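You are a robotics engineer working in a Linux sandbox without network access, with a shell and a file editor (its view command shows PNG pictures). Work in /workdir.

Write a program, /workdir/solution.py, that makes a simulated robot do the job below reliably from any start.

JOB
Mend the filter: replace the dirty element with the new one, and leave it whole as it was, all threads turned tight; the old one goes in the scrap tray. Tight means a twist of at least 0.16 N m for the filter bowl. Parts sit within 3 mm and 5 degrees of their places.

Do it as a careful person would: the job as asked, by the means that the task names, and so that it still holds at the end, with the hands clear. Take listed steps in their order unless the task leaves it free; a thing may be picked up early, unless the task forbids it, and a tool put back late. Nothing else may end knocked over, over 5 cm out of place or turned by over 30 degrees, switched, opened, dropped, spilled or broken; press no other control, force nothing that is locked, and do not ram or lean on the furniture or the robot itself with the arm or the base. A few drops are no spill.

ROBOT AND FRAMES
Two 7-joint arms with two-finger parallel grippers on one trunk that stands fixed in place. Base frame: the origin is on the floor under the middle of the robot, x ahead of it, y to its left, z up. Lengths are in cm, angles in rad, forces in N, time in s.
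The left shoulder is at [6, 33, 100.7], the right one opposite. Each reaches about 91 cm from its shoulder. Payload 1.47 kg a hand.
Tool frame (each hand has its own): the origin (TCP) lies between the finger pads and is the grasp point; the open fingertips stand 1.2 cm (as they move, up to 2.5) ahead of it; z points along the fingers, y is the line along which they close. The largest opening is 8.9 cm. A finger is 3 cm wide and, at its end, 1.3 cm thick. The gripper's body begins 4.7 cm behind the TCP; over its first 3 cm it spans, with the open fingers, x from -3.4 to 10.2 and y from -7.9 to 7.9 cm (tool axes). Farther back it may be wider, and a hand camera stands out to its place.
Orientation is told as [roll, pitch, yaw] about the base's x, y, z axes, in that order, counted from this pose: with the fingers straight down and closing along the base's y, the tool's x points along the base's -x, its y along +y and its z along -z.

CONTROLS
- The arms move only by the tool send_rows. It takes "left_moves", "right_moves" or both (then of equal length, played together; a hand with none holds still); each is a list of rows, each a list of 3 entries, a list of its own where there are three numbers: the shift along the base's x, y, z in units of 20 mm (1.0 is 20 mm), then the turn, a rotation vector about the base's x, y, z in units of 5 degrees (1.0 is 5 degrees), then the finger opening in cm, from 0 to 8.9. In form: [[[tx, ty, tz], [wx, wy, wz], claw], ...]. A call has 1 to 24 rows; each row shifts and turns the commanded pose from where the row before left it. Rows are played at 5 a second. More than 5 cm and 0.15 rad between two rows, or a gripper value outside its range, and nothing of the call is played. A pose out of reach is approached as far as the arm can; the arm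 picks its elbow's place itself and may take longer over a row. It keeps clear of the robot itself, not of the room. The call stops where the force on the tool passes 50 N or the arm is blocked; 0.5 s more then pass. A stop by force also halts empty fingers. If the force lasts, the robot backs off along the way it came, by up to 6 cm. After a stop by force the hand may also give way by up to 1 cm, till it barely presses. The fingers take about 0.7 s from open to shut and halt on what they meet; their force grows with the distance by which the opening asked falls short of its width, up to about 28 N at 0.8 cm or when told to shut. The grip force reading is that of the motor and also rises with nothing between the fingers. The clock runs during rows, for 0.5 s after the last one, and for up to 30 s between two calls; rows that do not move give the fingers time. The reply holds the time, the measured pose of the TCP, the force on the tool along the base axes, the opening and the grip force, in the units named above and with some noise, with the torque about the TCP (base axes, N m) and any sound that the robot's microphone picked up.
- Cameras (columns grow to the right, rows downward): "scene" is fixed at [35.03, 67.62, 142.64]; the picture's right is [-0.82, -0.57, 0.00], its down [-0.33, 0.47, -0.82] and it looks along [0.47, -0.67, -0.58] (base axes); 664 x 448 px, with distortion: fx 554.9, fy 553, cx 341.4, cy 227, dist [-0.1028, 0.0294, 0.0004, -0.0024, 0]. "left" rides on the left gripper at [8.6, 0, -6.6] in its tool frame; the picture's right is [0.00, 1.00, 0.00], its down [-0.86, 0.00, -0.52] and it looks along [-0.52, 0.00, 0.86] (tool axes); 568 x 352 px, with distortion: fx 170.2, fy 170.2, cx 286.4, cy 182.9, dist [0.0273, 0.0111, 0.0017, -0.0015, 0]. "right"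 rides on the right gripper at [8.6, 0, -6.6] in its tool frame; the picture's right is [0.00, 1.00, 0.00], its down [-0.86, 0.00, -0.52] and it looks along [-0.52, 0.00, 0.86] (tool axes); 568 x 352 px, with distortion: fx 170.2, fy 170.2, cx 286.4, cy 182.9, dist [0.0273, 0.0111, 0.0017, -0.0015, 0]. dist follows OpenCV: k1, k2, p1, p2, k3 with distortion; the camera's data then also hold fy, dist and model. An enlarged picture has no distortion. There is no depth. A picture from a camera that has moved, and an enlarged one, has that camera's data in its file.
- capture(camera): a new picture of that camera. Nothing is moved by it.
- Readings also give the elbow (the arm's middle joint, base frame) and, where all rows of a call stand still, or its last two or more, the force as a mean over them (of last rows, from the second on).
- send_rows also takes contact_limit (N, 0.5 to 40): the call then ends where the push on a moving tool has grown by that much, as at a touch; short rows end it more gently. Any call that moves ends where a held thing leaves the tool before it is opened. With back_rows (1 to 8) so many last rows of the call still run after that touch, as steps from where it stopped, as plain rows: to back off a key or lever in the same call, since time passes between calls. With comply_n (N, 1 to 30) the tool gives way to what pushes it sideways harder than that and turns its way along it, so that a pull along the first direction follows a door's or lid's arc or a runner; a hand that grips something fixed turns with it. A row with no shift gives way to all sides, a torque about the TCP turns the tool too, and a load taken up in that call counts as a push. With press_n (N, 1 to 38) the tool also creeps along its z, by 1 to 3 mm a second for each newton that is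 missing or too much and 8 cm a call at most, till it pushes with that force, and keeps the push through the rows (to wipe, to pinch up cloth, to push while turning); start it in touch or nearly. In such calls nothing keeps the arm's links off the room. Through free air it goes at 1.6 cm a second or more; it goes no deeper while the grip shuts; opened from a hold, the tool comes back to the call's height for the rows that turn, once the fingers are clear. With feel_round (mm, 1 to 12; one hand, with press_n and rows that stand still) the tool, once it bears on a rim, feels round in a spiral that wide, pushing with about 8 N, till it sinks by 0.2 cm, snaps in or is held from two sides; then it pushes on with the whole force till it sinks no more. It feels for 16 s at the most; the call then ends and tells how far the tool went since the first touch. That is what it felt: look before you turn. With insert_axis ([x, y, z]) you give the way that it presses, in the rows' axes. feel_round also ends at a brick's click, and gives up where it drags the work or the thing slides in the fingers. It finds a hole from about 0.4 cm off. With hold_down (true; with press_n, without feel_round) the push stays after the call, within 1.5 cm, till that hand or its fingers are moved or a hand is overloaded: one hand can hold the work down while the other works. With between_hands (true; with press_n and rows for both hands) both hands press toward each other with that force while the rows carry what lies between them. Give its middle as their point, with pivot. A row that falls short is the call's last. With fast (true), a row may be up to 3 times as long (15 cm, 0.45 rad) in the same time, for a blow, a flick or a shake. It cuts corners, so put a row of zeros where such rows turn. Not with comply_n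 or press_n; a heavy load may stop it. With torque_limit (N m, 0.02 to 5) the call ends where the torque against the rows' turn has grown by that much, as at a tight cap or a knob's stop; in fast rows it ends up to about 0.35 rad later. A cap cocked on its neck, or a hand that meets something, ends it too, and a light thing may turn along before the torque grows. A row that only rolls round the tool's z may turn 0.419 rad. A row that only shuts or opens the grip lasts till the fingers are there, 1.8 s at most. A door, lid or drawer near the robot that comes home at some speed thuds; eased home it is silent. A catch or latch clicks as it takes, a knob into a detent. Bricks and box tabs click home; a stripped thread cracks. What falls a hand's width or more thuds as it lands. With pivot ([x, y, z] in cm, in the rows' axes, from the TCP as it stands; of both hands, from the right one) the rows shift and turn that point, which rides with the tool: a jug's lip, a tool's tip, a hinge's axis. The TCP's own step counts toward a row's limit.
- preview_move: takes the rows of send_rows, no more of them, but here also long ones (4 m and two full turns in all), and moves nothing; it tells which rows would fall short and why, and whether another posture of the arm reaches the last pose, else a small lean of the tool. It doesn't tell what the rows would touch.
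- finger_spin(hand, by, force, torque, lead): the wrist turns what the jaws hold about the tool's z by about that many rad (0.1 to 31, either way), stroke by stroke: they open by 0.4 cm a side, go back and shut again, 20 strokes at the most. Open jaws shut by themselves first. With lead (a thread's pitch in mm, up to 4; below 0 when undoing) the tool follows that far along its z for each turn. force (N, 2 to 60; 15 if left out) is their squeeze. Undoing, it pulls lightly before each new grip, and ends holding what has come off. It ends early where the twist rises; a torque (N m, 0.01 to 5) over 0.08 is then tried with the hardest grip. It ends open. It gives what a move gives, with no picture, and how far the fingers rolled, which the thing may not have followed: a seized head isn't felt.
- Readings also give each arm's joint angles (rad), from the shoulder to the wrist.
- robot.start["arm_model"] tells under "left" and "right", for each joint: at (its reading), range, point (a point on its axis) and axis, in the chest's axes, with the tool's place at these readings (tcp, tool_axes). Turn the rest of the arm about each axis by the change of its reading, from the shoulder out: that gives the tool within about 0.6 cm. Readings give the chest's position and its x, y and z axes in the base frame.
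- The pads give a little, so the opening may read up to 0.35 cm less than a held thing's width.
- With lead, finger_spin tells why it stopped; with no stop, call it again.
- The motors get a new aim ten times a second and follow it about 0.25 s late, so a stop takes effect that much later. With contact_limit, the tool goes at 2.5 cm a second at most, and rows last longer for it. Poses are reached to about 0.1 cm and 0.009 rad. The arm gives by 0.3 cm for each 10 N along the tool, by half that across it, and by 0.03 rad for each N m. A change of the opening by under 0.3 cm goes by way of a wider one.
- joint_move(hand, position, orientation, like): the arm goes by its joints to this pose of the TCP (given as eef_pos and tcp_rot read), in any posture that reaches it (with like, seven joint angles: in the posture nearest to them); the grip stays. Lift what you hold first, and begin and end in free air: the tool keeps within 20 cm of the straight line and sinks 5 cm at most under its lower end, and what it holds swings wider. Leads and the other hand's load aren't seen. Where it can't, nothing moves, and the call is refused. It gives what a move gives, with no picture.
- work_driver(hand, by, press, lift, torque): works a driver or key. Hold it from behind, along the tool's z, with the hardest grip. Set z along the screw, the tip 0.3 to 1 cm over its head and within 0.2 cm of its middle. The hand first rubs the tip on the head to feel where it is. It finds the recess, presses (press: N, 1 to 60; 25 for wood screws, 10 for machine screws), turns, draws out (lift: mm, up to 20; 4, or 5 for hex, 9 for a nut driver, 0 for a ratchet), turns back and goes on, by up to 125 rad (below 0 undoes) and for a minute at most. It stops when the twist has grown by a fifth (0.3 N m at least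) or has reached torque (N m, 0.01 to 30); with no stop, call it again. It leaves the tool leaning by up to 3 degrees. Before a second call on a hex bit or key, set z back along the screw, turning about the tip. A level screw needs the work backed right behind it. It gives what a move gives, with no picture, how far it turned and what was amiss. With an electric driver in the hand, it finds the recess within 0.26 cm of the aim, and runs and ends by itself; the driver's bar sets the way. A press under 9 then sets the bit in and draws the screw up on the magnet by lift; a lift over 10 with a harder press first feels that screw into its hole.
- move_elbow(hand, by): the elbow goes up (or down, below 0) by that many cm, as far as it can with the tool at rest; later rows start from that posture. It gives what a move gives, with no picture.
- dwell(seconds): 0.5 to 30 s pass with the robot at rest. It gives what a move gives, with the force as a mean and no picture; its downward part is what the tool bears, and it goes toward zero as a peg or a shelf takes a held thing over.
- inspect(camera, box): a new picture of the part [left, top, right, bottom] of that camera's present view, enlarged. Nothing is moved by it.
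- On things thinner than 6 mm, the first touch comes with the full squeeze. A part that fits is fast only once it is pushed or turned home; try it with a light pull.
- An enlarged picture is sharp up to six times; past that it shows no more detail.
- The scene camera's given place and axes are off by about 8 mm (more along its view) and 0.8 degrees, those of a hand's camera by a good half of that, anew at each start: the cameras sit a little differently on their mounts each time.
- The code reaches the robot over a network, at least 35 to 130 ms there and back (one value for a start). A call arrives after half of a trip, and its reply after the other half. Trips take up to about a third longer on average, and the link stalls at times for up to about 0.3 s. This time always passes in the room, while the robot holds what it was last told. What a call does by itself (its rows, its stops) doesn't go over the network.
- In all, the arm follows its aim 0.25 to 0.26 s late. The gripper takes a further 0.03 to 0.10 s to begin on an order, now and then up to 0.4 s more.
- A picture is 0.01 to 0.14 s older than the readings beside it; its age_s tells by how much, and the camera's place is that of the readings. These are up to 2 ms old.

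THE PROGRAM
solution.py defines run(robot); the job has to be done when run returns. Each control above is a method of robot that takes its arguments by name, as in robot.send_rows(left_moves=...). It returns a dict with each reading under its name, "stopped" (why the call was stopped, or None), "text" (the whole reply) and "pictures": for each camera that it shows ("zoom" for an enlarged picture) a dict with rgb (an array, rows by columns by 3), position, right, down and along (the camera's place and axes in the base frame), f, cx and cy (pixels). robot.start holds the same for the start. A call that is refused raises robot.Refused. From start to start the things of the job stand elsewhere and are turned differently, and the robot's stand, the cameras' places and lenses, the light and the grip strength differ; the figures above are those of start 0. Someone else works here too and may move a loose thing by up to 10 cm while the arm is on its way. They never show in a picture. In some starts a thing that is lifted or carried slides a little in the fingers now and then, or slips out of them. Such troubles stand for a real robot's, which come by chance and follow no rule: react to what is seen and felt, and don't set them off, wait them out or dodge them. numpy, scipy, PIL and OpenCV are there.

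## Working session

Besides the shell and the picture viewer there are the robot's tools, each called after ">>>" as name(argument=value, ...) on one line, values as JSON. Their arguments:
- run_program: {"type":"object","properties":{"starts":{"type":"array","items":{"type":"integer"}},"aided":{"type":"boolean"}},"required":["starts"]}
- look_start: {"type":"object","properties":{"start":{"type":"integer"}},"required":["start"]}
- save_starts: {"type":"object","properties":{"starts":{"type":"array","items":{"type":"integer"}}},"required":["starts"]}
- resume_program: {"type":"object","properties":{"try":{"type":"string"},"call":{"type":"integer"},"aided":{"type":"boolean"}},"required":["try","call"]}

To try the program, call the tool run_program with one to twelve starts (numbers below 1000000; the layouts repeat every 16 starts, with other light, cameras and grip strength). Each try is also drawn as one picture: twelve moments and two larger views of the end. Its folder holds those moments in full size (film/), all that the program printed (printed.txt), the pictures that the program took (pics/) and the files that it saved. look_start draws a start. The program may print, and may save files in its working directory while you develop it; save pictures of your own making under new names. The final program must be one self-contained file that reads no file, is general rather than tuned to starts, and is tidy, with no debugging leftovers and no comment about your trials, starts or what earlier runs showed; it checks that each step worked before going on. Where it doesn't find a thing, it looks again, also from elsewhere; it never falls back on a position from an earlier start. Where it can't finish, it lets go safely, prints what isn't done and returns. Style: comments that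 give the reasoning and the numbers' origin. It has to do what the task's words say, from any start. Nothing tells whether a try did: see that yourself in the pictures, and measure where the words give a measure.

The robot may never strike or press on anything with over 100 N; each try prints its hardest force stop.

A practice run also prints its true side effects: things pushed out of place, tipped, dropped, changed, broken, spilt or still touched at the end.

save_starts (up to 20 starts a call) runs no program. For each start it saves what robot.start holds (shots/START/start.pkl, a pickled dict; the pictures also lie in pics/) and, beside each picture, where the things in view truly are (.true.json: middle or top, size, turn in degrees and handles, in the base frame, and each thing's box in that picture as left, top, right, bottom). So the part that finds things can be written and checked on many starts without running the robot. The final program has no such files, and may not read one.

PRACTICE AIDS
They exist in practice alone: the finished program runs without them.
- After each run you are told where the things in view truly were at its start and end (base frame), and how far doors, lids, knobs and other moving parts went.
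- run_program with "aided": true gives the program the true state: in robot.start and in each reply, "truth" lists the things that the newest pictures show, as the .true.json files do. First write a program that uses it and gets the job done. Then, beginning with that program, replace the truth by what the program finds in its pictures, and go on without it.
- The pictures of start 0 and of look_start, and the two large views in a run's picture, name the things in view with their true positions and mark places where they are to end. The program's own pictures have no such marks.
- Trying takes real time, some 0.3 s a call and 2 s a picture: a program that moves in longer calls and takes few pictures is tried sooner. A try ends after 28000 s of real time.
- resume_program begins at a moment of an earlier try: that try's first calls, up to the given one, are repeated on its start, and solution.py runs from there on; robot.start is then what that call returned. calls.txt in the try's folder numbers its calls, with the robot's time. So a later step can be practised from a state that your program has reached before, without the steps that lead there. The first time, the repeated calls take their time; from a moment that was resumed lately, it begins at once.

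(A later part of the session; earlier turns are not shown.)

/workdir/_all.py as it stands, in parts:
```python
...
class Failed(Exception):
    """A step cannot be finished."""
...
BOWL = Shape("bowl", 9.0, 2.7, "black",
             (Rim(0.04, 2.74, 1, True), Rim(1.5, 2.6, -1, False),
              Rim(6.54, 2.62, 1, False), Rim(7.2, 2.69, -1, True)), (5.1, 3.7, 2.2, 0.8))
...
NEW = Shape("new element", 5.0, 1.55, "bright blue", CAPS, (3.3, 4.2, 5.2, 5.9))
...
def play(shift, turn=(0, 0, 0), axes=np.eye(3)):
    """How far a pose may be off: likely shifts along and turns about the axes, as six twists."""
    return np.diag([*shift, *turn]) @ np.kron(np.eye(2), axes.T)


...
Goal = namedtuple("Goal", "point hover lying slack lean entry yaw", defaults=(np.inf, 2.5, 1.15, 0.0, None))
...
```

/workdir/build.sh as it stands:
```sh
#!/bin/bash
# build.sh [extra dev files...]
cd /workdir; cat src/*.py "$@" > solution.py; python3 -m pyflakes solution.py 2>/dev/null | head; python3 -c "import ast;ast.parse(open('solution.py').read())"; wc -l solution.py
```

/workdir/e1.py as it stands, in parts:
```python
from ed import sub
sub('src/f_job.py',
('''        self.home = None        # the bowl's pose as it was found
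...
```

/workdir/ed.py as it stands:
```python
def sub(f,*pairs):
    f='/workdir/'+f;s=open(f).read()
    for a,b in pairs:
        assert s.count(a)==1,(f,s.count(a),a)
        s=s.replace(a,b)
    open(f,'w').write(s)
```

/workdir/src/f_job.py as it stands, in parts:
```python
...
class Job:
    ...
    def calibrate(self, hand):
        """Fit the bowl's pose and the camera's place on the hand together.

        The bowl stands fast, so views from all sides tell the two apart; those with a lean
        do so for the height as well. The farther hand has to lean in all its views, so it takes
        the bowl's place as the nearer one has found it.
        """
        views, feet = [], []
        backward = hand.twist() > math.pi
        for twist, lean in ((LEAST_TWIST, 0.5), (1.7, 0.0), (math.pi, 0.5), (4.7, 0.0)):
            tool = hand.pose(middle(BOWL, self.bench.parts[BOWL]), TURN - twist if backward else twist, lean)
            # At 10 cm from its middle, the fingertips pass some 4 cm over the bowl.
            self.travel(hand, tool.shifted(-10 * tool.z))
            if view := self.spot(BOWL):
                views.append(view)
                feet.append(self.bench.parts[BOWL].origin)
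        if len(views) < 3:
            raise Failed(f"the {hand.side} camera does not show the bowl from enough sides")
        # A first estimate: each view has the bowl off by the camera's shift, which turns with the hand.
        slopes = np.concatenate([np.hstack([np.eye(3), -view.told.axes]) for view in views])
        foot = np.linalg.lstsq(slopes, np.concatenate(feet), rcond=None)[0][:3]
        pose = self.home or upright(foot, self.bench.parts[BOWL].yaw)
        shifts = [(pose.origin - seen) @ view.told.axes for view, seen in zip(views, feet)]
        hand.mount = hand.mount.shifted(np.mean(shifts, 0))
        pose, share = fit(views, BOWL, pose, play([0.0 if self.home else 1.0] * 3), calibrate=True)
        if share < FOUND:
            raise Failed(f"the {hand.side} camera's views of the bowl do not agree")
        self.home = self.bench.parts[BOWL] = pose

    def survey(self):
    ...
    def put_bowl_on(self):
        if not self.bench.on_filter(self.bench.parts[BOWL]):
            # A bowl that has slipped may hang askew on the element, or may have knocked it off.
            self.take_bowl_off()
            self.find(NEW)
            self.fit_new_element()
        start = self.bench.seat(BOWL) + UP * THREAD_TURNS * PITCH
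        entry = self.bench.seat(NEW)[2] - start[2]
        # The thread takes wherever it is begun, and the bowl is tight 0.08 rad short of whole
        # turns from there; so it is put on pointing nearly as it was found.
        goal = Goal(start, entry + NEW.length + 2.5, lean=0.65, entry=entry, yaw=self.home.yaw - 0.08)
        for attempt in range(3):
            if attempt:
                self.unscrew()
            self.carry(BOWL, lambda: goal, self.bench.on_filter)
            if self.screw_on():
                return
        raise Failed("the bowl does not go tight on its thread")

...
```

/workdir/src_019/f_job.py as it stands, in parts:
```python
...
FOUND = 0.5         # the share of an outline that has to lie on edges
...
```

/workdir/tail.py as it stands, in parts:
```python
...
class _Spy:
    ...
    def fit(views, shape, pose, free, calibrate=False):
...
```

```bash
cd /workdir && cat src/d_hand.py; cat ed.py; cat t23.py
```

```text
# ---------------------------------------------------------------------------
# Moving
# ---------------------------------------------------------------------------

OPEN = 8.9
FINGERS_DOWN = np.diag([-1.0, 1.0, -1.0])
CAMERA = np.array([8.6, 0.0, -6.6])     # in the tool frame
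# From the arm model: the wrist joint lies 24.7 cm behind the TCP and 7.6 cm off the tool's
# axis, and at most 64.9 cm from the shoulder; 0.4 cm of that is kept in reserve.
WRIST_BACK, WRIST_ASIDE, ARM_LENGTH = 24.7, 7.6, 64.5
# A hand's twist is its yaw counted from the arm's heading. The last joint ends near twists of
# 0 and a full turn, where the camera is on the robot's side.
LEAST_TWIST = 0.4
ELBOW_UP = [0, -0.3, 0, 2, 0, 1.4, LEAST_TWIST - math.pi]      # joint angles; the rolling joints are centred

Load = namedtuple("Load", "shape pose")     # what a hand holds, in its tool frame


def hand_points(*openings):
    """Points all through the hand in its tool frame: fingers, body, camera and wrist."""
    boxes = [((-3.4, -6.0, -8.0), (3.4, 6.0, -4.7)),
             ((3.4, -5.0, -8.0), (10.2, 5.0, -4.7)),
             ((-4.5, -4.5, -28.0), (4.5, 4.5, -10.0))]
    points = [fill(low, high, 2.5) for low, high in boxes]
    points += [fill(low, high, 1.5) for opening in openings for low, high in finger_boxes(opening)]
    return np.concatenate(points)


def part_box(shape, pose):
    r = shape.radius
    return Box(pose, np.array([-r, -r, 0]), np.array([r, r, shape.length]))


def part_points(shape, pose):
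    """Points round the part's wall."""
    angle, height = grid(ALL_ROUND[::2], np.linspace(0, shape.length, 5)).T
    return pose.place(shape.radius * level(angle) + height[:, None] * UP)


class Hand:
    """One arm with its gripper and camera."""

    def __init__(self, robot, side):
        self.robot, self.side = robot, side
        self.shoulder = np.add(robot.start["arm_model"][side]["point"][0], robot.start["chest position"])
        self.mount = upright(np.zeros(3))   # the camera's true place, in the frame that is told
        self.opening, self.load = OPEN, None
        # Of the two twists that have the camera looking away from the robot, the one at which
        # an elbow that stands out to the side leaves the last joint more travel.
        self.plain = LEAST_TWIST if side == "left" else TURN - LEAST_TWIST
        self.read(robot.start)
        self.aim = self.tool                # the commanded pose, from which rows count

    def read(self, reply):
        value = {name: np.array(reply[f"{self.side}_{name}"], float)
                 for name in ("eef_pos", "tcp_rot", "grip_width", "torque", "joint angles")}
        turn = Rotation.from_euler("xyz", value["tcp_rot"]).as_matrix()
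        self.tool = Frame(value["eef_pos"], turn @ FINGERS_DOWN)
        self.width, self.torque = float(value["grip_width"]), value["torque"]
        # Where a lean straightens the wrist, the arm swings its elbow round, and the first
        # joint runs toward its end at 3.05 rad.
        self.cramped = abs(value["joint angles"][0]) > 2.0
        self.last_joint = value["joint angles"][6]

    # Poses

    def heading(self, point):
        return bearing(point - self.shoulder)

    def pose(self, point, twist, lean=0.0):
        """The fingers down, or leaning so far that they point away from the shoulder."""
        heading = self.heading(point)
        flat = Frame(point, rotation(UP * (heading + twist)) @ FINGERS_DOWN)
        return flat.turned(lean * np.cross(-UP, level(heading)))

    def twist(self, tool=None):
        tool = tool or self.aim
        flat = tool.turned(swing(tool.z, -UP))
        return (bearing(-flat.axes[:, 0]) - self.heading(tool.origin)) % TURN

    def rest_pose(self, twist):
        """Ahead of its own shoulder, out of the other arm's way."""
        return self.pose(self.shoulder + (36, 0, 5), twist)

    def overreach(self, tool):
        wrist = tool.origin - WRIST_BACK * tool.z - self.shoulder
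        aside = norm(np.cross(wrist, tool.z))
        return math.hypot(dot(wrist, tool.z), aside - WRIST_ASIDE) - ARM_LENGTH

    def reaches(self, tool):
        # A sideways lean takes up some of the last joint's travel.
        sideways = abs(np.cross(tool.z, level(self.heading(tool.origin)))[2])
        least = LEAST_TWIST - 0.1 + 0.6 * sideways
        # Two wrists with their cameras need 18 cm; the other one rests opposite this hand's place.
        gap = apart(tool.origin - WRIST_BACK * tool.z, self.rest_pose(0).origin * (1, -1, 1))
        return self.overreach(tool) < 0 and least < self.twist(tool) < TURN - least and gap > 18

    def within_reach(self, tool):
        """The pose, leaned as far as the reach asks about the foot of what is held."""
        pivot = tool.place(self.load.pose.origin) if self.load else tool.origin
        hinge = unit(np.cross(tool.z, tool.origin - self.shoulder))
        for _ in range(4):
            tool = tool.turned(hinge * np.clip(self.overreach(tool) / WRIST_BACK, 0, 0.25), pivot)
        return tool

    def way(self, start, goal, step):
        """Poses along a straight line, with the wrist turning the way that its travel allows."""
        twists = np.array([self.twist(start), self.twist(goal)])
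        leans = np.array([swing(-UP, start.z), swing(-UP, goal.z)])
        turn = abs(twists[1] - twists[0]) + norm(leans[1] - leans[0])
        count = max(1, math.ceil(norm(goal.origin - start.origin) / step), math.ceil(turn / 0.14))
        poses = []
        for share in np.arange(1, count + 1) / count:
            mix = np.array([1 - share, share])
            flat = self.pose(mix @ [start.origin, goal.origin], mix @ twists)
            poses.append(self.within_reach(flat.turned(mix @ leans)))
        return poses

    # Moves

    def unfold(self):
        """Go to rest with the elbow up, the posture that leaves the joints the most travel."""
        rest = self.rest_pose(self.plain)
        angles = Rotation.from_matrix(rest.axes @ FINGERS_DOWN).as_euler("xyz")
        try:
            self.read(self.robot.joint_move(hand=self.side, position=rest.origin.tolist(),
                                            orientation=angles.tolist(), like=ELBOW_UP))
            self.aim = rest
        except self.robot.Refused:
            self.move(rest)

    def send(self, poses, most_turn=0.145, **options):
        """Go through the poses, a row each; True if a stop that the options ask for ended that."""
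        rows = []
        for pose in poses:
            shift = pose.origin - self.aim.origin
            turn = Rotation.from_matrix(pose.axes @ self.aim.axes.T).as_rotvec()
            # A row may take 5 cm and 0.15 rad, and counts in units of 2 cm and 5 degrees.
            count = max(1, math.ceil(norm(shift) / 4.8), math.ceil(norm(turn) / most_turn))
            row = [(shift / 2 / count).tolist(), (np.degrees(turn) / 5 / count).tolist(), self.opening]
            rows += count * [row]
            self.aim = pose
        for first in range(0, len(rows), 24):
            reply = self.robot.send_rows(**{f"{self.side}_moves": rows[first:first + 24]}, **options)
            self.read(reply)
            if reply["stopped"]:
                break
        miss = self.aim.inverse() @ self.tool
        short = norm(miss.origin) > 1.5 or Rotation.from_matrix(miss.axes).magnitude() > 0.08
        ended = reply["stopped"] or "press_n" in options
        # Friction in the joints leaves the tool up to 0.3 cm off; more means that the aim has changed.
        if ended or short or norm(miss.origin) > 0.5:
            self.aim = self.tool
        if self.load and not self.holds():
            raise Upset(f"the {self.load.shape.name} has left the fingers")
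        if (ended and not options) or (short and not ended):
            raise Upset(f"the {self.side} hand did not get where it was sent")
        return bool(reply["stopped"])

    def move(self, goal):
        """Through free air: at 20 cm/s, or 12 cm/s with a load."""
        if norm(goal.origin - self.aim.origin) + norm((goal.axes - self.aim.axes).ravel()) > 0.005:
            self.send(self.way(self.aim, goal, 2.4 if self.load else 4.0))

    def probe(self, rise, limit=4, step=0.5):
        """Straight up or down, until the push grows by the limit; True if it did."""
        return self.send(self.way(self.aim, self.aim.shifted(UP * rise), step), contact_limit=limit)

    def rise_clear(self):
        """Up by 8 cm; a last joint that has come to its end at 3.05 rad is turned back on the way."""
        relief = self.last_joint / 4 if abs(self.last_joint) > 2.95 else 0.0
        goal = self.aim.shifted(UP * 8).turned(self.aim.z * relief)
        self.send(self.way(self.aim, goal, 1.0), contact_limit=12)

    def creep_to(self, goal):
        """Go to the pose, and take out what the joints' friction leaves of the way."""
        self.move(goal)
        for _ in range(3):
            error = goal.origin - self.tool.origin
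            if norm(error * (1, 1, 0.4)) < 0.1:
                break
            self.send([self.aim.shifted(error)] * 3)

    def roll(self, angle, rise=0.0, step=0.28, **options):
        """Turn about the vertical through the TCP; True if it was stopped."""
        count = math.ceil(abs(angle) / step)
        shares = np.arange(1, count + 1) / count
        poses = [self.aim.turned(UP * angle * share).shifted(UP * rise * share) for share in shares]
        # A row that only rolls may turn 0.419 rad.
        return self.send(poses, most_turn=0.4, **options)

    def set_fingers(self, opening):
        self.opening, self.load = min(opening, OPEN), None
        self.send([self.aim] * 3)

    def grip(self, shape):
        """Shut the fingers; True if they hold something of the part's width."""
        self.set_fingers(0.0)
        # The pads give by up to 0.35 cm.
        return -0.6 < self.width - 2 * shape.radius < 0.4

    def holds(self):
        return self.width > 2 * self.load.shape.radius - 1

    def take_on(self, shape, pose):
        """Note the part as held; the fingers have centred and squared it between them as they shut."""
        held = self.tool.inverse() @ pose
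        self.load = Load(shape, held.moved_to(held.origin * (1, 0, 1), unit(held.z * (1, 0, 1))))

    # Pictures

    def look(self):
        # The arm swings on for a moment after a move, and a picture is older than its pose.
        self.read(self.robot.dwell(seconds=0.5))
        return View(self.robot.capture(camera=self.side)["pictures"][self.side], self)

    def enlarge(self, wide, shape, pose):
        """An enlarged picture of the part of the wide one that has the pose in it, or None."""
        centre = middle(shape, pose)
        if not wide.sees(centre):
            return None
        points = part_points(shape, pose)
        spots = np.array(wide.project(points + 1.5 * unit(points - centre)))
        low = np.maximum(spots.min(1), 0).astype(int).tolist()
        high = np.minimum(spots.max(1) + 1, wide.picture["rgb"].shape[1::-1]).astype(int).tolist()
        return View(self.robot.inspect(camera=self.side, box=low + high)["pictures"]["zoom"], self)

    def check_load(self):
        """Measure how the part sits in the fingers, in which it may have slid; True if that worked."""
        shape, held = self.load
        wide = self.look()
        # The pads keep it centred and square, and its weight draws it downward.
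        free = play((0.06, 0.06, 1.2), (0.005, 0.005, 0))
        for slid in (0, 2, 4):
            pose = (self.tool @ held).shifted(-UP * slid)
            if view := self.enlarge(wide, shape, pose):
                pose, share = fit([view], shape, align(view, shape, pose, free), free)
                if share > (FOUND_ANEW if slid else FOUND):
                    self.load = Load(shape, self.tool.inverse() @ pose)
                    return True
        return False

def sub(f,*pairs):
    f='/workdir/'+f;s=open(f).read()
    for a,b in pairs:
        assert s.count(a)==1,(f,s.count(a),a)
        s=s.replace(a,b)
    open(f,'w').write(s)
from t3 import *
import glob
from multiprocessing import Pool
def one(f):
    D=pickle.load(open(f,'rb'))
    idx=[i for i,d in enumerate(D) if d['who']=='calibrate']
    if len(idx)<2: return ''
    y=D[idx[0]]['truth']['centre'][1]
    near,far=sorted(idx,key=lambda i:(D[i]['side']=='left')!=(y>0))
    if f.startswith('runs/037') and near!=idx[0]: return ''
    home=Frame(*D[near]['pose']); d=D[far]
    spots=[x for x in D[:far] if x['who']=='spot' and x['side']==d['side'] and x['share']>.5][-4:]
    later=[x for x in D[far:] if x['who']=='spot' and x['side']==d['side'] and x['share']>.7 and x['truth']][:5]
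    out='%s y=%d %s\n'%(f[5:-9],y,d['side'])
    for w in (1,0.15,0.07,0.04):
        h=FH(); vs=[]
        for x in spots:
            h.tool=Frame(*x['tool']); h.width=x['w']; vs.append(View(x['pic'],h))
        shifts=[(home.origin-x['pose'][0])@v.told.axes for v,x in zip(vs,spots)]
        h.mount=h.mount.shifted(np.mean(shifts,0))
        pose,share=fit(vs,BOWL,home,play((w,w,w)),calibrate=True)
        E=[]
        for x in later:
            h.tool=Frame(*x['tool']); h.width=x['w']; v=View(x['pic'],h); sh=SH[x['shape']]
            p,s=fit([v],sh,align(v,sh,Frame(*x['pose']),play((1,1,1))),play((1,1,1)))
            E.append(middle(sh,p)-x['truth']['centre'])
        out+='   w %.2f share %.2f err %s mount %s later %s\n'%(w,share,(middle(BOWL,pose)-d['truth']['centre']).round(2),h.mount.origin.round(2),np.mean(E,0).round(2) if E else '')
    return out
with Pool(4) as P: print(''.join(P.map(one,sorted(glob.glob('runs/037*/data.pkl')+glob.glob('runs/035_start2[0567]/data.pkl')))))
```

```bash
cd /workdir && cat src/e_bench.py
```

```text
# ---------------------------------------------------------------------------
# What stands where, and which ways are free
# ---------------------------------------------------------------------------

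# Where a part is to go: the point under it; from how high to feel the way down; what it costs to
# lay the part down there, not stand it up; how far short of the point it may touch and yet rest
# safely; the most lean of the hand; how deep the part sinks into its seat, if that is one; and
# its yaw, if that matters. A part that seems up to 2.5 cm short has slid in the fingers, as
# anything that could lie under it is over 3 cm high.
Goal = namedtuple("Goal", "point hover lying slack lean entry yaw", defaults=(np.inf, 2.5, 1.15, 0.0, None))

# Leans of the hand: none for a plain grip from above, small ones to gain reach, and large ones to
# stand a lying part up.
LEANS = (0.0, 0.15, -0.15, 0.3, -0.3, 0.45, -0.45, 0.6, -0.6, 0.8, -0.8, 1.05, -1.05)
DRAG = 4.8      # a part that rolls under the fingertips goes half as far, and stays under their 3 cm


def stands(pose):
    return pose.z[2] > 0.9


def on_end(pose):
    return abs(pose.z[2]) > 0.9


def same_place(shape, a, b, within):
    return apart(middle(shape, a), middle(shape, b)) < within and dot(a.z, b.z) > 0.97


def directions(shape, slants):
    """Axes for the part at these angles over the level, with all bearings."""
    # An element is the same from both ends.
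    bearings = level(ALL_ROUND if shape is BOWL else ALL_ROUND[:12])
    return np.concatenate([math.cos(slant) * bearings + math.sin(slant) * UP for slant in slants])


class Bench:
    """What has been seen of the bench and the things on it."""

    def __init__(self, tray):
        self.tray = tray
        self.height = tray.origin[2]
        self.machine = None     # its frame, once the filter and the motor are found
        self.spots = None       # a square of points round the filter, 1 cm apart, ...
        self.room = None        # ... how far each is from anything that is not bare bench ...
        self.inside = None      # ... and how far within the bench's edge
        self.parts = {}         # the last known pose of each part

    def map(self, views):
        """Place the machine by the bowl on it and the motor behind it, and note the bare bench."""
        foot = self.parts[BOWL].origin - BOWL_SEAT * UP
        self.height = foot[2]
        self.tray = tray_in(views[-1], [self.height]) or self.tray
        side = around(45, 1.0)
        self.spots = foot + grid(side, side, [0]).reshape(len(side), -1, 3)
        near = apart(self.spots, foot) < 17.5
        bare, blue = np.zeros((2, *near.shape), bool)
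        for view in views:
            seen = view.sees(self.spots)
            layers = [view.layer(colour) for colour in ("bright blue", "red", "black")]
            colours = np.stack([view.sample(layer, self.spots) for layer in layers], -1)
            # Most of what is seen near the filter is bench; shadows may halve its brightness.
            bare |= seen & np.all(np.abs(colours - np.median(colours[seen & near], 0)) < (0.1, 0.1, 0.7), -1)
            blue |= view.sample(view.layer("bright blue"), self.spots + MOTOR[2] * UP) > 0.35
        self.room = ndimage.distance_transform_edt(bare)
        top = ndimage.binary_dilation(largest_piece(self.room > 2), iterations=2)
        self.inside = ndimage.distance_transform_edt(filled_hull(np.argwhere(top.T), top.shape))
        # The floor is blue too, but lies farther from the filter than the motor.
        motor = self.spots[largest_piece(blue & near)]
        if not len(motor):
            raise Failed("the pump was not found")
        self.machine = upright(foot, bearing(motor.mean(0) - foot) - bearing(MOTOR))

    def inland(self, points):
        """How far within the bench's edge the points are; beyond the map it is taken to run on."""
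        x, y, _ = np.moveaxis(points - self.spots[0, 0], -1, 0)
        return ndimage.map_coordinates(self.inside, [x, y], order=0, mode="nearest")

    def seat(self, shape):
        """Where the part's foot is when it is home on the filter."""
        return self.machine.origin + UP * (BOWL_SEAT if shape is BOWL else BOSS_TOP)

    def on_filter(self, pose):
        return self.machine is not None and stands(pose) and apart(pose.origin, self.machine.origin) < 1.0

    def in_tray(self, point):
        return np.all(np.abs(self.tray.inverse().place(point)[:2]) < TRAY_SIZE / 2 - 1.0)

    def loose(self, but):
        """The other parts that are on the bench."""
        return [shape for shape, pose in self.parts.items()
                if not (shape is but or self.in_tray(middle(shape, pose)) or self.on_filter(pose))]

    def floor(self, point):
        return self.height + TRAY_FLOOR * self.in_tray(point)

    def gap_round(self, shape, pose):
        """How far a part in this pose is from everything else."""
        return distance(part_points(shape, pose), self.obstacles(shape)).min()

    def resting(self, shape, pose):
        """How a part would rest that is about in this pose, and the play that this leaves."""
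        if self.on_filter(pose):
            return pose.moved_to(self.seat(shape), UP), play((0.1, 0.1, 0.6), (0.02, 0.02, 0))
        if self.machine is None:
            # Only the bowl is sought so early, and the heights are still rough.
            return pose, play((1, 1, 1.5))
        if on_end(pose):
            axis, height, free = unit(pose.z * UP), shape.length / 2, play((1, 1, 0.15))
        else:
            axis, height, free = unit(pose.z * (1, 1, 0)), shape.radius, play((0.7, 0.7, 0.25), (0, 0, 0.2))
        centre = middle(shape, pose)
        flat = pose.moved_to(at_height(centre, self.floor(centre) + height) - axis * shape.length / 2, axis)
        raised = norm(pose.origin - flat.origin) > 0.7
        if self.gap_round(shape, flat) < (1.5 if raised else -0.2):
            # It has no room on the bench, or is off it next to something: it is propped up on that.
            return pose, play((0.9, 0.9, 0.9), (0.2, 0.2, 0.2))
        return flat, free

    def has_room(self, shape, pose):
        """Whether the part could be there, with leeway for errors and for the boxes' corners."""
        if self.machine is None or self.on_filter(pose):
            return True
        points = part_points(shape, pose)
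        return points[:, 2].min() > self.height - 0.8 and distance(points, self.fixtures()).min() > -1.3

    def guesses(self, view, shape):
        """Where the part may be in the picture, the likeliest places first."""
        def points(reach, step, heights):
            below = at_height(view.camera.origin, self.height)
            return below + grid(around(reach, step), around(reach, step), heights)

        if shape in self.parts:
            yield self.parts[shape]
        if self.machine is None:
            yield from candidates(view, shape, points(40, 0.5, [BOWL_SEAT + shape.length / 2]), [UP], 4)
            return
        standing = self.vacant(points(32, 0.4, [shape.length / 2]))
        yield from candidates(view, shape, standing, [UP], 3)
        if not any(self.on_filter(pose) for other, pose in self.parts.items()
                   if other is not shape and shape is not BOWL):
            yield upright(self.seat(shape))
        lying = self.vacant(points(26, 0.6, [shape.radius]))
        yield from candidates(view, shape, lying, directions(shape, [0]), 4)
        if shape is BOWL:
            yield from candidates(view, shape, standing, [-UP], 2)
            askew = self.machine.origin + grid(around(3, 0.5), around(3, 0.5), [9.5, 10.5, 11.5])
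            yield from candidates(view, shape, askew, directions(shape, [0.8, 1.05, 1.3]), 2)
        else:
            # An element may rest on the machine. The bowl's black bands would not show there.
            propped = points(15, 0.6, np.array([2.8, 5.0, 6.8]))
            propped = propped[np.abs(distance(propped, self.obstacles(shape)) - 1.2) < 1.6]
            yield from candidates(view, shape, propped, directions(shape, around(1.2, 0.3)), 6)

    def vacant(self, points):
        """Those of the points that are over the bench and not within the machine or the tray's wall."""
        return points[(self.inland(points) > 0) & (distance(points, self.fixtures()) > 0.3)]

    def obstacles(self, but=None):
        return self.fixtures() + [part_box(*part) for part in self.parts.items() if part[0] is not but]

    def fixtures(self):
        boxes = [Box(self.machine, low, high) for low, high in MACHINE if self.machine is not None]
        x, y = TRAY_SIZE / 2
        for low, high in (((-x, y - 0.8), (x, y)), ((-x, -y), (x, 0.8 - y)),
                          ((x - 0.8, -y), (x, y)), ((-x, -y), (0.8 - x, y))):
            boxes.append(Box(self.tray, np.array([*low, 0]), np.array([*high, TRAY_RIM])))
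        return boxes

    def clearance(self, tools, points, but=None):
        """For each pose of the tool, how near these points of it come to anything."""
        placed = np.array([tool.place(points) for tool in tools])
        # The bench's height is well known, so a small gap over it is as good as a wide one.
        over_bench = 4 * (placed[..., 2] - self.height)
        return np.minimum(distance(placed, self.obstacles(but)), over_bench).min(1)

    def free_spot(self, shape):
        """A goal on the bare bench, near the filter and the robot, with room for the hand.

        It is also well away from the edge, over which a part that slips might roll.
        """
        room = np.minimum(self.room, distance(self.spots + 0.4 * UP, self.obstacles(shape)))
        room = np.minimum(room, apart(self.spots, self.tray.origin) - norm(TRAY_SIZE) / 2)
        for other, pose in self.parts.items():
            if other is not shape:
                room = np.minimum(room, apart(self.spots, middle(other, pose)) - 5)
        # Beyond 6.5 cm of room and 13 cm from the edge, more is no gain.
        score = (np.minimum(room, 6.5) + 0.5 * np.minimum(self.inside, 13)
                 - 0.2 * apart(self.spots, self.machine.origin) - 0.1 * norm(self.spots[..., :2]))
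        score[room < shape.radius + 2.5] = -np.inf
        if score.max() == -np.inf:
            raise Failed("there is no free spot on the bench")
        # Feel the way down from over an element's height, in case one has been moved there.
        # Laying the part down costs more than any way of standing it up.
        return Goal(self.spots.reshape(-1, 3)[np.argmax(score)], NEW.length + 1.0, lying=8.0)

    def in_scrap(self):
        return Goal(self.tray.origin + UP * TRAY_FLOOR, TRAY_RIM + 1.5, lying=1.0)

    def note_taken(self, point):
        """Something unseen stands there."""
        self.room = np.minimum(self.room, apart(self.spots, point) - 5)

    def costs(self, hand, tools, shape, liked, openings=None):
        """How awkward each pose is for gripping or letting go of the part; inf if it is unfit.

        Of poses that are otherwise alike, those near the liked twist are better.
        """
        cost = np.full(len(tools), np.inf)
        fit_for = [k for k, tool in enumerate(tools) if hand.reaches(tool)]
        if fit_for:
            points = hand_points(*openings or (opening_for(shape), 2 * shape.radius))
            for k, gap in zip(fit_for, self.clearance([tools[k] for k in fit_for], points, shape)):
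                if gap > 0.2:
                    cost[k] = (2 * norm(swing(-UP, tools[k].z)) + 3 * max(0, 1 - gap / 1.8) ** 2
                               + 0.1 * max(0, hand.overreach(tools[k]) + 3)
                               + 0.03 * abs(hand.twist(tools[k]) - liked))
        return cost

    def best_put(self, hand, load, goal):
        """The cost and the tool's pose of the best way to set the load down at the goal."""
        tool = set_down(Frame(goal.point, FINGERS_DOWN), load, goal.point)
        pose = tool @ load.pose
        if norm(swing(-UP, tool.z)) > goal.lean:
            return np.inf, None
        yaws = wrap(ALL_ROUND)
        tools = [tool.turned(UP * ((goal.yaw or 0) + yaw - pose.yaw), goal.point) for yaw in yaws]
        cost = self.costs(hand, tools, load.shape, hand.twist())
        if goal.yaw is not None:
            # Half a turn round, the bowl's fin lies just the same.
            cost += 3 * np.abs(wrap(yaws, math.pi)) + 0.3 * np.abs(yaws)
        if not stands(pose):
            cost += goal.lying
            if not self.in_tray(goal.point):
                for k in np.flatnonzero(cost < np.inf):
                    cost[k] += self.cost_to_stand(hand, load.shape, tools[k] @ load.pose)
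        return cost.min(), tools[np.argmin(cost)] if cost.min() < np.inf else None

    def cost_to_stand(self, hand, shape, pose):
        """How awkward it is to grip a lying part from the side of its top, so as to stand it up.

        If that cannot be done, the part has to be turned first, which counts as 6.
        """
        tools = [tool for lean in (0.8, -0.8) for tool in self.grasps(shape, pose, lean, shape.holds[0])]
        from_top = [tool for tool in tools if dot(tool.z, pose.z) < 0]
        return self.costs(hand, from_top, shape, math.pi).min(initial=6)

    def best_grasp(self, hand, shape, goal):
        """The cost and the tool's pose of the best grip with which the hand can reach the goal.

        Also gives the part's pose, in which either end of an element may count as its foot.
        """
        pose = self.parts[shape]
        poses = [pose]
        if not stands(pose) and shape is not BOWL:
            poses.append(pose.moved_to(pose.origin + shape.length * pose.z, -pose.z))
        # The bowl has to be turned to its yaw, so leave the wrist travel both ways.
        liked = math.pi if shape is BOWL else hand.twist()
        best = np.inf, None, None
        for pose, lean, hold in itertools.product(poses, LEANS, shape.holds):
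            tools = self.grasps(shape, pose, lean, hold)
            cost = self.costs(hand, tools, shape, liked)
            # A deep hold leaves the part room to slide, and the camera has to see it before the grip.
            cost += [0.6 * max(0, 4 - between_pads(tool, shape, pose)) for tool in tools]
            cost += [2.0 * self.hides(shape, tool.place(CAMERA)) for tool in tools]
            for k in np.argsort(cost)[:2]:
                if cost[k] < best[0]:
                    total = cost[k] + self.best_put(hand, Load(shape, tools[k].inverse() @ pose), goal)[0]
                    if total < best[0]:
                        best = total, tools[k], pose
        return best

    def hides(self, shape, eye):
        """Whether anything stands between the eye and the part."""
        sight = np.linspace(eye, middle(shape, self.parts[shape]), 12)[:-2]
        return distance(sight, self.obstacles(shape)).min() < 0.5

    def grasps(self, shape, pose, lean, hold):
        """Grips across the part's wall, with the fingers closing level and the hand at that lean."""
        if on_end(pose):
            closing = level(ALL_ROUND)
        else:
            closing = np.outer([1, -1], unit(np.cross(UP, pose.z)))
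        tips = fill(*finger_boxes(2 * shape.radius)[0])
        tools = []
        for y in closing:
            z = rotation(y * lean) @ -UP
            tool = Frame(pose.origin + hold * pose.z, np.column_stack([np.cross(y, z), y, z]))
            # Rise until the shut fingertips would pass over one of the machine's plates.
            short = self.floor(tool.origin) + 0.8 - tool.place(tips)[:, 2].min()
            tool = tool.shifted(UP * max(short, 0))
            # The gripper's body begins 4.7 cm behind the TCP.
            rear = tool.inverse().place(part_points(shape, pose))[:, 2].min()
            if rear > -4.6 and between_pads(tool, shape, pose) > 1.2:
                tools.append(tool)
        return tools

    def best_drag(self, hand, shape):
        """The cost, the tool's pose and the shift with which shut fingertips best drag the part free."""
        pose = self.parts[shape]
        centre, points = middle(shape, pose), part_points(shape, pose)
        ways = level(ALL_ROUND[::2])
        gaps = distance(points + ways[:, None] * DRAG / 2, self.obstacles(shape))
        # Toward the most room, but not toward the bench's edge.
        gain = np.minimum(gaps, 4).mean(1) + 0.2 * np.minimum(self.inland(centre + DRAG * ways), 8)
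        over = min(shape.radius / (norm(pose.z[:2]) + 1e-3), shape.length / 2 / (abs(pose.z[2]) + 1e-3))
        for way in ways[np.argsort(-gain)[:6]]:
            tip = centre + over * UP - way * DRAG / 4
            tools = [hand.pose(tip, twist, lean) for twist in ALL_ROUND for lean in (0, 0.3, 0.6)]
            # The shut fingertips are 2.5 cm ahead of the TCP.
            tools = [tool.shifted(-2.5 * tool.z) for tool in tools]
            cost = sum(self.costs(hand, [tool.shifted(way * by) for tool in tools], shape, hand.twist(), [0])
                       for by in (0, DRAG))
            if cost.min() < np.inf:
                break
        return cost.min(), tools[np.argmin(cost)], way * DRAG


def opening_for(shape):
    return 2 * shape.radius + 1.8


def between_pads(tool, shape, pose):
    """How much of the part's length the pads would hold; they are 3 cm wide and about 4 long."""
    x, _, z = tool.inverse().place(pose.origin + np.arange(0.05, shape.length, 0.1)[:, None] * pose.z).T
    return 0.1 * np.sum((np.abs(x) < 1.5) & (z > -1.8) & (z < 2.3))


def set_down(tool, load, point):
    """The tool's pose, turned as little as needed, with which the load rests on the point."""
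    shape = load.shape
    axis = (tool @ load.pose).z
    # A part that is held crosswise is laid down; any other is stood up.
    standing = -load.pose.z[2] > math.cos(1.2)
    tool = tool.turned(swing(axis, UP if standing else axis * (1, 1, 0)))
    centre = point + UP * (shape.length / 2 if standing else shape.radius)
    return tool.shifted(centre - middle(shape, tool @ load.pose))
```

```bash
cd /workdir && python3 - <<'E'
from ed import sub
sub('src/f_job.py',
("""        pose, share = fit(views, BOWL, pose, play([0.0 if self.home else 1.0] * 3), calibrate=True)
        if share < FOUND:
            raise Failed(f"the {hand.side} camera's views of the bowl do not agree")
        self.home = self.bench.parts[BOWL] = pose
""",
"""        # The nearer hand's finding is good to about 0.1 cm, as are the arms' poses.
        pose, share = fit(views, BOWL, pose, play([0.1 if self.home else 1.0] * 3), calibrate=True)
        if share < FOUND:
            raise Failed(f"the {hand.side} camera's views of the bowl do not agree")
        self.home = self.bench.parts[BOWL] = self.home or pose
"""),
("""        # The thread takes wherever it is begun, and the bowl is tight 0.08 rad short of whole
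        # turns from there; so it is put on pointing nearly as it was found.
        goal = Goal(start, entry + NEW.length + 2.5, lean=0.65, entry=entry, yaw=self.home.yaw - 0.08)
""",
"""        # The thread takes wherever it is begun, and the bowl is tight 0.1 rad short of whole
        # turns from there; so it is put on pointing nearly as it was found.
        goal = Goal(start, entry + NEW.length + 2.5, lean=0.65, entry=entry, yaw=self.home.yaw - 0.1)
"""))
E
cat topple.py lay.py tail.py; ./build.sh topple.py lay.py tail.py; cat sumr.py
```

```text
# ======== development: lay the bowl on its side once it is off ========
_tbo = Job.take_bowl_off
def _topple(self):
    _tbo(self)
    if hasattr(self, 'toppled'): return
    self.toppled = True
    rng = np.random.default_rng(int(self.active.robot.start['pictures']['scene']['rgb'].astype(np.int64).sum()) + 1)
    while not self.active.load: self.take(BOWL, self.bench.free_spot(BOWL))
    hand = self.active
    pose = hand.tool @ hand.load.pose
    pts = np.concatenate([hand_points(OPEN), part_points(*hand.load)])
    for _ in range(200):
        tw = rng.uniform(0.7, TURN - 0.7); sg = rng.choice([-1, 1])
        flat = hand.pose(hand.aim.origin, tw)
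        tool = flat.turned(flat.axes[:, 1] * (1.15 - _ * 0.002) * sg, pose.origin).shifted(UP * 1.5)
        fall = unit((tool @ hand.load.pose).z * (1, 1, 0))
        if hand.reaches(tool) and self.bench.clearance([tool], pts, BOWL)[0] > 0.8 and self.bench.inland(np.array([pose.origin + fall * 8]))[0] > 4: break
    hand.move(flat.shifted(UP * 1.5)); hand.move(tool); hand.probe(-3, limit=3)
    self.bench.parts[BOWL] = hand.tool @ hand.load.pose
    hand.set_fingers(OPEN)
    hand.send([hand.aim] * 5)
    hand.move(hand.aim.shifted(-8 * hand.aim.z))
    self.lost = BOWL
    raise Upset('toppled toward %.0f' % math.degrees(bearing(fall)))
Job.take_bowl_off = _topple

# ======== development: after toppling, lay the bowl with its cap away from the robot ========
_tbo2 = Job.take_bowl_off
def _lay(self):
    if hasattr(self, 'toppled') and not hasattr(self, 'laid'):
        rng = np.random.default_rng(int(self.active.robot.start['pictures']['scene']['rgb'].astype(np.int64).sum()) + 2)
        b = self.bench
        for _ in range(4):
            if self.active.load: break
            pose = b.parts[BOWL]
            opts = [(b.costs(h, [t], BOWL, math.pi)[0], k, h, t) for h in self.hands for k, t in enumerate(b.grasps(BOWL, pose, 0.0, 4.5))]
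            c, _, h, t = min(opts, key=lambda o: o[0])
            if c == np.inf: break
            self.grip(BOWL, h, t, pose)
        self.laid = True
        hand = self.active
        if hand.load:
            pts = np.concatenate([hand_points(7.2), part_points(*hand.load)])
            for i in range(3000):
                point = b.machine.origin * (1, 1, 0) + (rng.uniform(-15, 4), rng.uniform(-14, 22), b.height)
                tool = set_down(hand.aim, hand.load, point)
                ang = wrap(rng.uniform(-1, 1) * (0.9 + i / 1500) - bearing((tool @ hand.load.pose).z))
                tool = tool.turned(UP * ang, point)
                if hand.reaches(tool) and distance(tool.place(pts), b.obstacles(BOWL)).min() > 1.0 and not b.in_tray(point): break
            self.travel(hand, tool.shifted(UP * 2)); hand.probe(-3, step=0.25)
            self.let_go(hand); self.find(BOWL)
            print('laid', middle(BOWL, b.parts[BOWL]).round(1), round(math.degrees(bearing(b.parts[BOWL].z))))
    _tbo2(self)
Job.take_bowl_off = _lay

# ======== development wrapper (not part of the final program) ========
import sys, pickle, time, traceback
_run = run
_TN = {'bowl': 'filter bowl', 'new element': 'element', 'dirty element': 'dirty element'}
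FAULT = globals().get('FAULT')
class _Spy:
    def __init__(s, robot, log):
        s.r, s.log, s.start, s.Refused, s.T, s.clock, s.job, s.n = robot, log, robot.start, robot.Refused, {}, 0, None, 0
        s.upd(robot.start)
    def upd(s, r):
        for t in r.get('truth', []): s.T[t['name']] = t
        s.clock = r.get('clock', s.clock)
    def __getattr__(s, name):
        def call(**k):
            if FAULT: k = FAULT(s, name, k) or k
            r = getattr(s.r, name)(**k); s.upd(r); s.n += 1
            if name in ('send_rows', 'joint_move'):
                side = k.get('hand') or ('left' if 'left_moves' in k else 'right')
                extra = [x for x in r['text'].split('\n') if not x.startswith(('clock', 'left_', 'right_', 'chest', 'left joints allow', 'right joints allow', 'stops so far', 'stopped in'))]
                who = [f.name for f in traceback.extract_stack()[:-1] if f.name not in ('send', '<module>', 'run', 'call')][-3:]
                print(s.n, s.clock, side[0], '/'.join(who), len(k.get(side + '_moves', [])), r[side + '_eef_pos'], r[side + '_tcp_rot'], 'F', r[side + '_contact_force'], 'Tz', r[side + '_torque'][2], 'w', r[side + '_grip_width'], 'q', [r[side + '_joint angles'][i] for i in (0, 4, 5, 6)], ('STOP ' + r['stopped'][:110]) if r['stopped'] else '', ('>> ' + ' | '.join(extra)[:300]) if extra else '', file=s.log)
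            return r
        return call
def run(robot):
    global fit, print
    log = open('log.txt', 'w'); spy = _Spy(robot, log); D = []
    _fit = fit; _print = print
    def print(*a, **k):
        _print(*a, **k)
        if 'file' not in k: _print('PRINT', *a, file=log)
    def fit(views, shape, pose, free, calibrate=False):
        out, share = _fit(views, shape, pose, free, calibrate)
        t = spy.T.get(_TN[shape.name]); who = traceback.extract_stack()[-2].name
        err = np.round(middle(shape, out) - t['centre'], 2).tolist() if t else None
        print('   FIT', len(D), who, shape.name, views[0].hand.side, 'share %.2f' % share, np.round(middle(shape, out), 2).tolist(), 'tilt %.1f' % math.degrees(math.acos(min(1, out.z[2]))), 'err', err, t and (t['tilt'], t['yaw']), ('mount', np.round(views[0].hand.mount.origin, 2).tolist()) if calibrate else '', file=log)
        v = views[-1]
        if who == 'check_load' and t: print('      INHAND true', np.round((np.array(t['centre']) - v.tool.origin) @ v.tool.axes, 2).tolist(), 'was', np.round((middle(shape, v.tool @ v.hand.load.pose) - v.tool.origin) @ v.tool.axes, 2).tolist(), 'tool tilt %.1f' % math.degrees(math.acos(min(1, -v.tool.z[2]))), file=log)
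        D.append(dict(who=who, shape=shape.name, side=v.hand.side, pic=v.picture, tool=tuple(v.tool), w=v.opening, mount=tuple(v.hand.mount), guess=tuple(pose), free=free, pose=tuple(out), share=share, truth=t, clock=spy.clock))
        return out, share
    _look = Hand.look
    def look(self):
        v = _look(self)
        D.append(dict(who='look', side=self.side, pic=v.picture, tool=tuple(v.tool), w=v.opening, mount=tuple(self.mount), all=dict(spy.T), clock=spy.clock))
        return v
    Hand.look = look
    _init = Job.__init__
    def init(self, r): _init(self, r); spy.job = self
    Job.__init__ = init
    try:
        _run(spy)
    except Exception:
        traceback.print_exc(file=sys.stdout); traceback.print_exc(file=log)
    pickle.dump(D, open('data.pkl', 'wb')); log.close()
1689 solution.py
import sys,re,glob,numpy as np
# one line per run: what the log says
for f in sorted(sum([glob.glob(a) for a in sys.argv[1:]],[]),key=lambda f:(f[:8],int(f.split('start')[-1]))):
    L=open(f+'/log.txt').read().split('\n')
    sh={};err=[];sl=[];odd=[];q0=0;q6=0;F=0;Tz=0
    for l in L:
        m=re.match(r'\s+FIT \d+ (\w+) (bowl|new element|dirty element) (\w+) share ([\d.]+) .* err (\[.*?\]|None)',l)
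        if m:
            sh.setdefault(m[1][:3],[]).append(float(m[4]))
        m=re.match(r'\s+INHAND true (\[.*?\]) was (\[.*?\])',l)
        if m:
            d=np.subtract(eval(m[1]),eval(m[2]))
            if np.linalg.norm(d)>.3: sl.append(d.round(1).tolist())
        m=re.match(r'(\d+) [\d.]+ \w (\S+) .* F (\[.*?\]) Tz (\S+) .* q (\[.*?\])(.*)',l)
        if m:
            q=eval(m[5]);q0=max(q0,abs(q[0]));q6=max(q6,abs(q[3]));F=max(F,np.linalg.norm(eval(m[3])));Tz=max(Tz,abs(float(m[4])))
            if '>>' in m[6] and 'STOP' not in m[6]: odd.append(m[1]+':'+m[6].strip()[:50])
            if 'STOP' in m[6] and not m[2].endswith('put/probe'): odd.append(m[1]+':'+m[2].split('/',1)[-1]+' '+m[6].split('): ')[-1][:30])
        if l.startswith('PRINT') and 'done:' not in l[:12] and 'last steps' not in l: odd.append(l[6:90])
    s=np.array(sh.get('spo',[0]))
    print(f[5:],'spots',len(s),'miss',(s<=.5).sum(),'lowest hit %.2f'%s[s>.5].min(initial=9),'top miss %.2f'%s[s<=.5].max(initial=0),'load',sh.get('che'),'slid',sl,'q0 %.1f q6 %.2f F %.0f Tz %.2f'%(q0,q6,F,Tz),odd)
```

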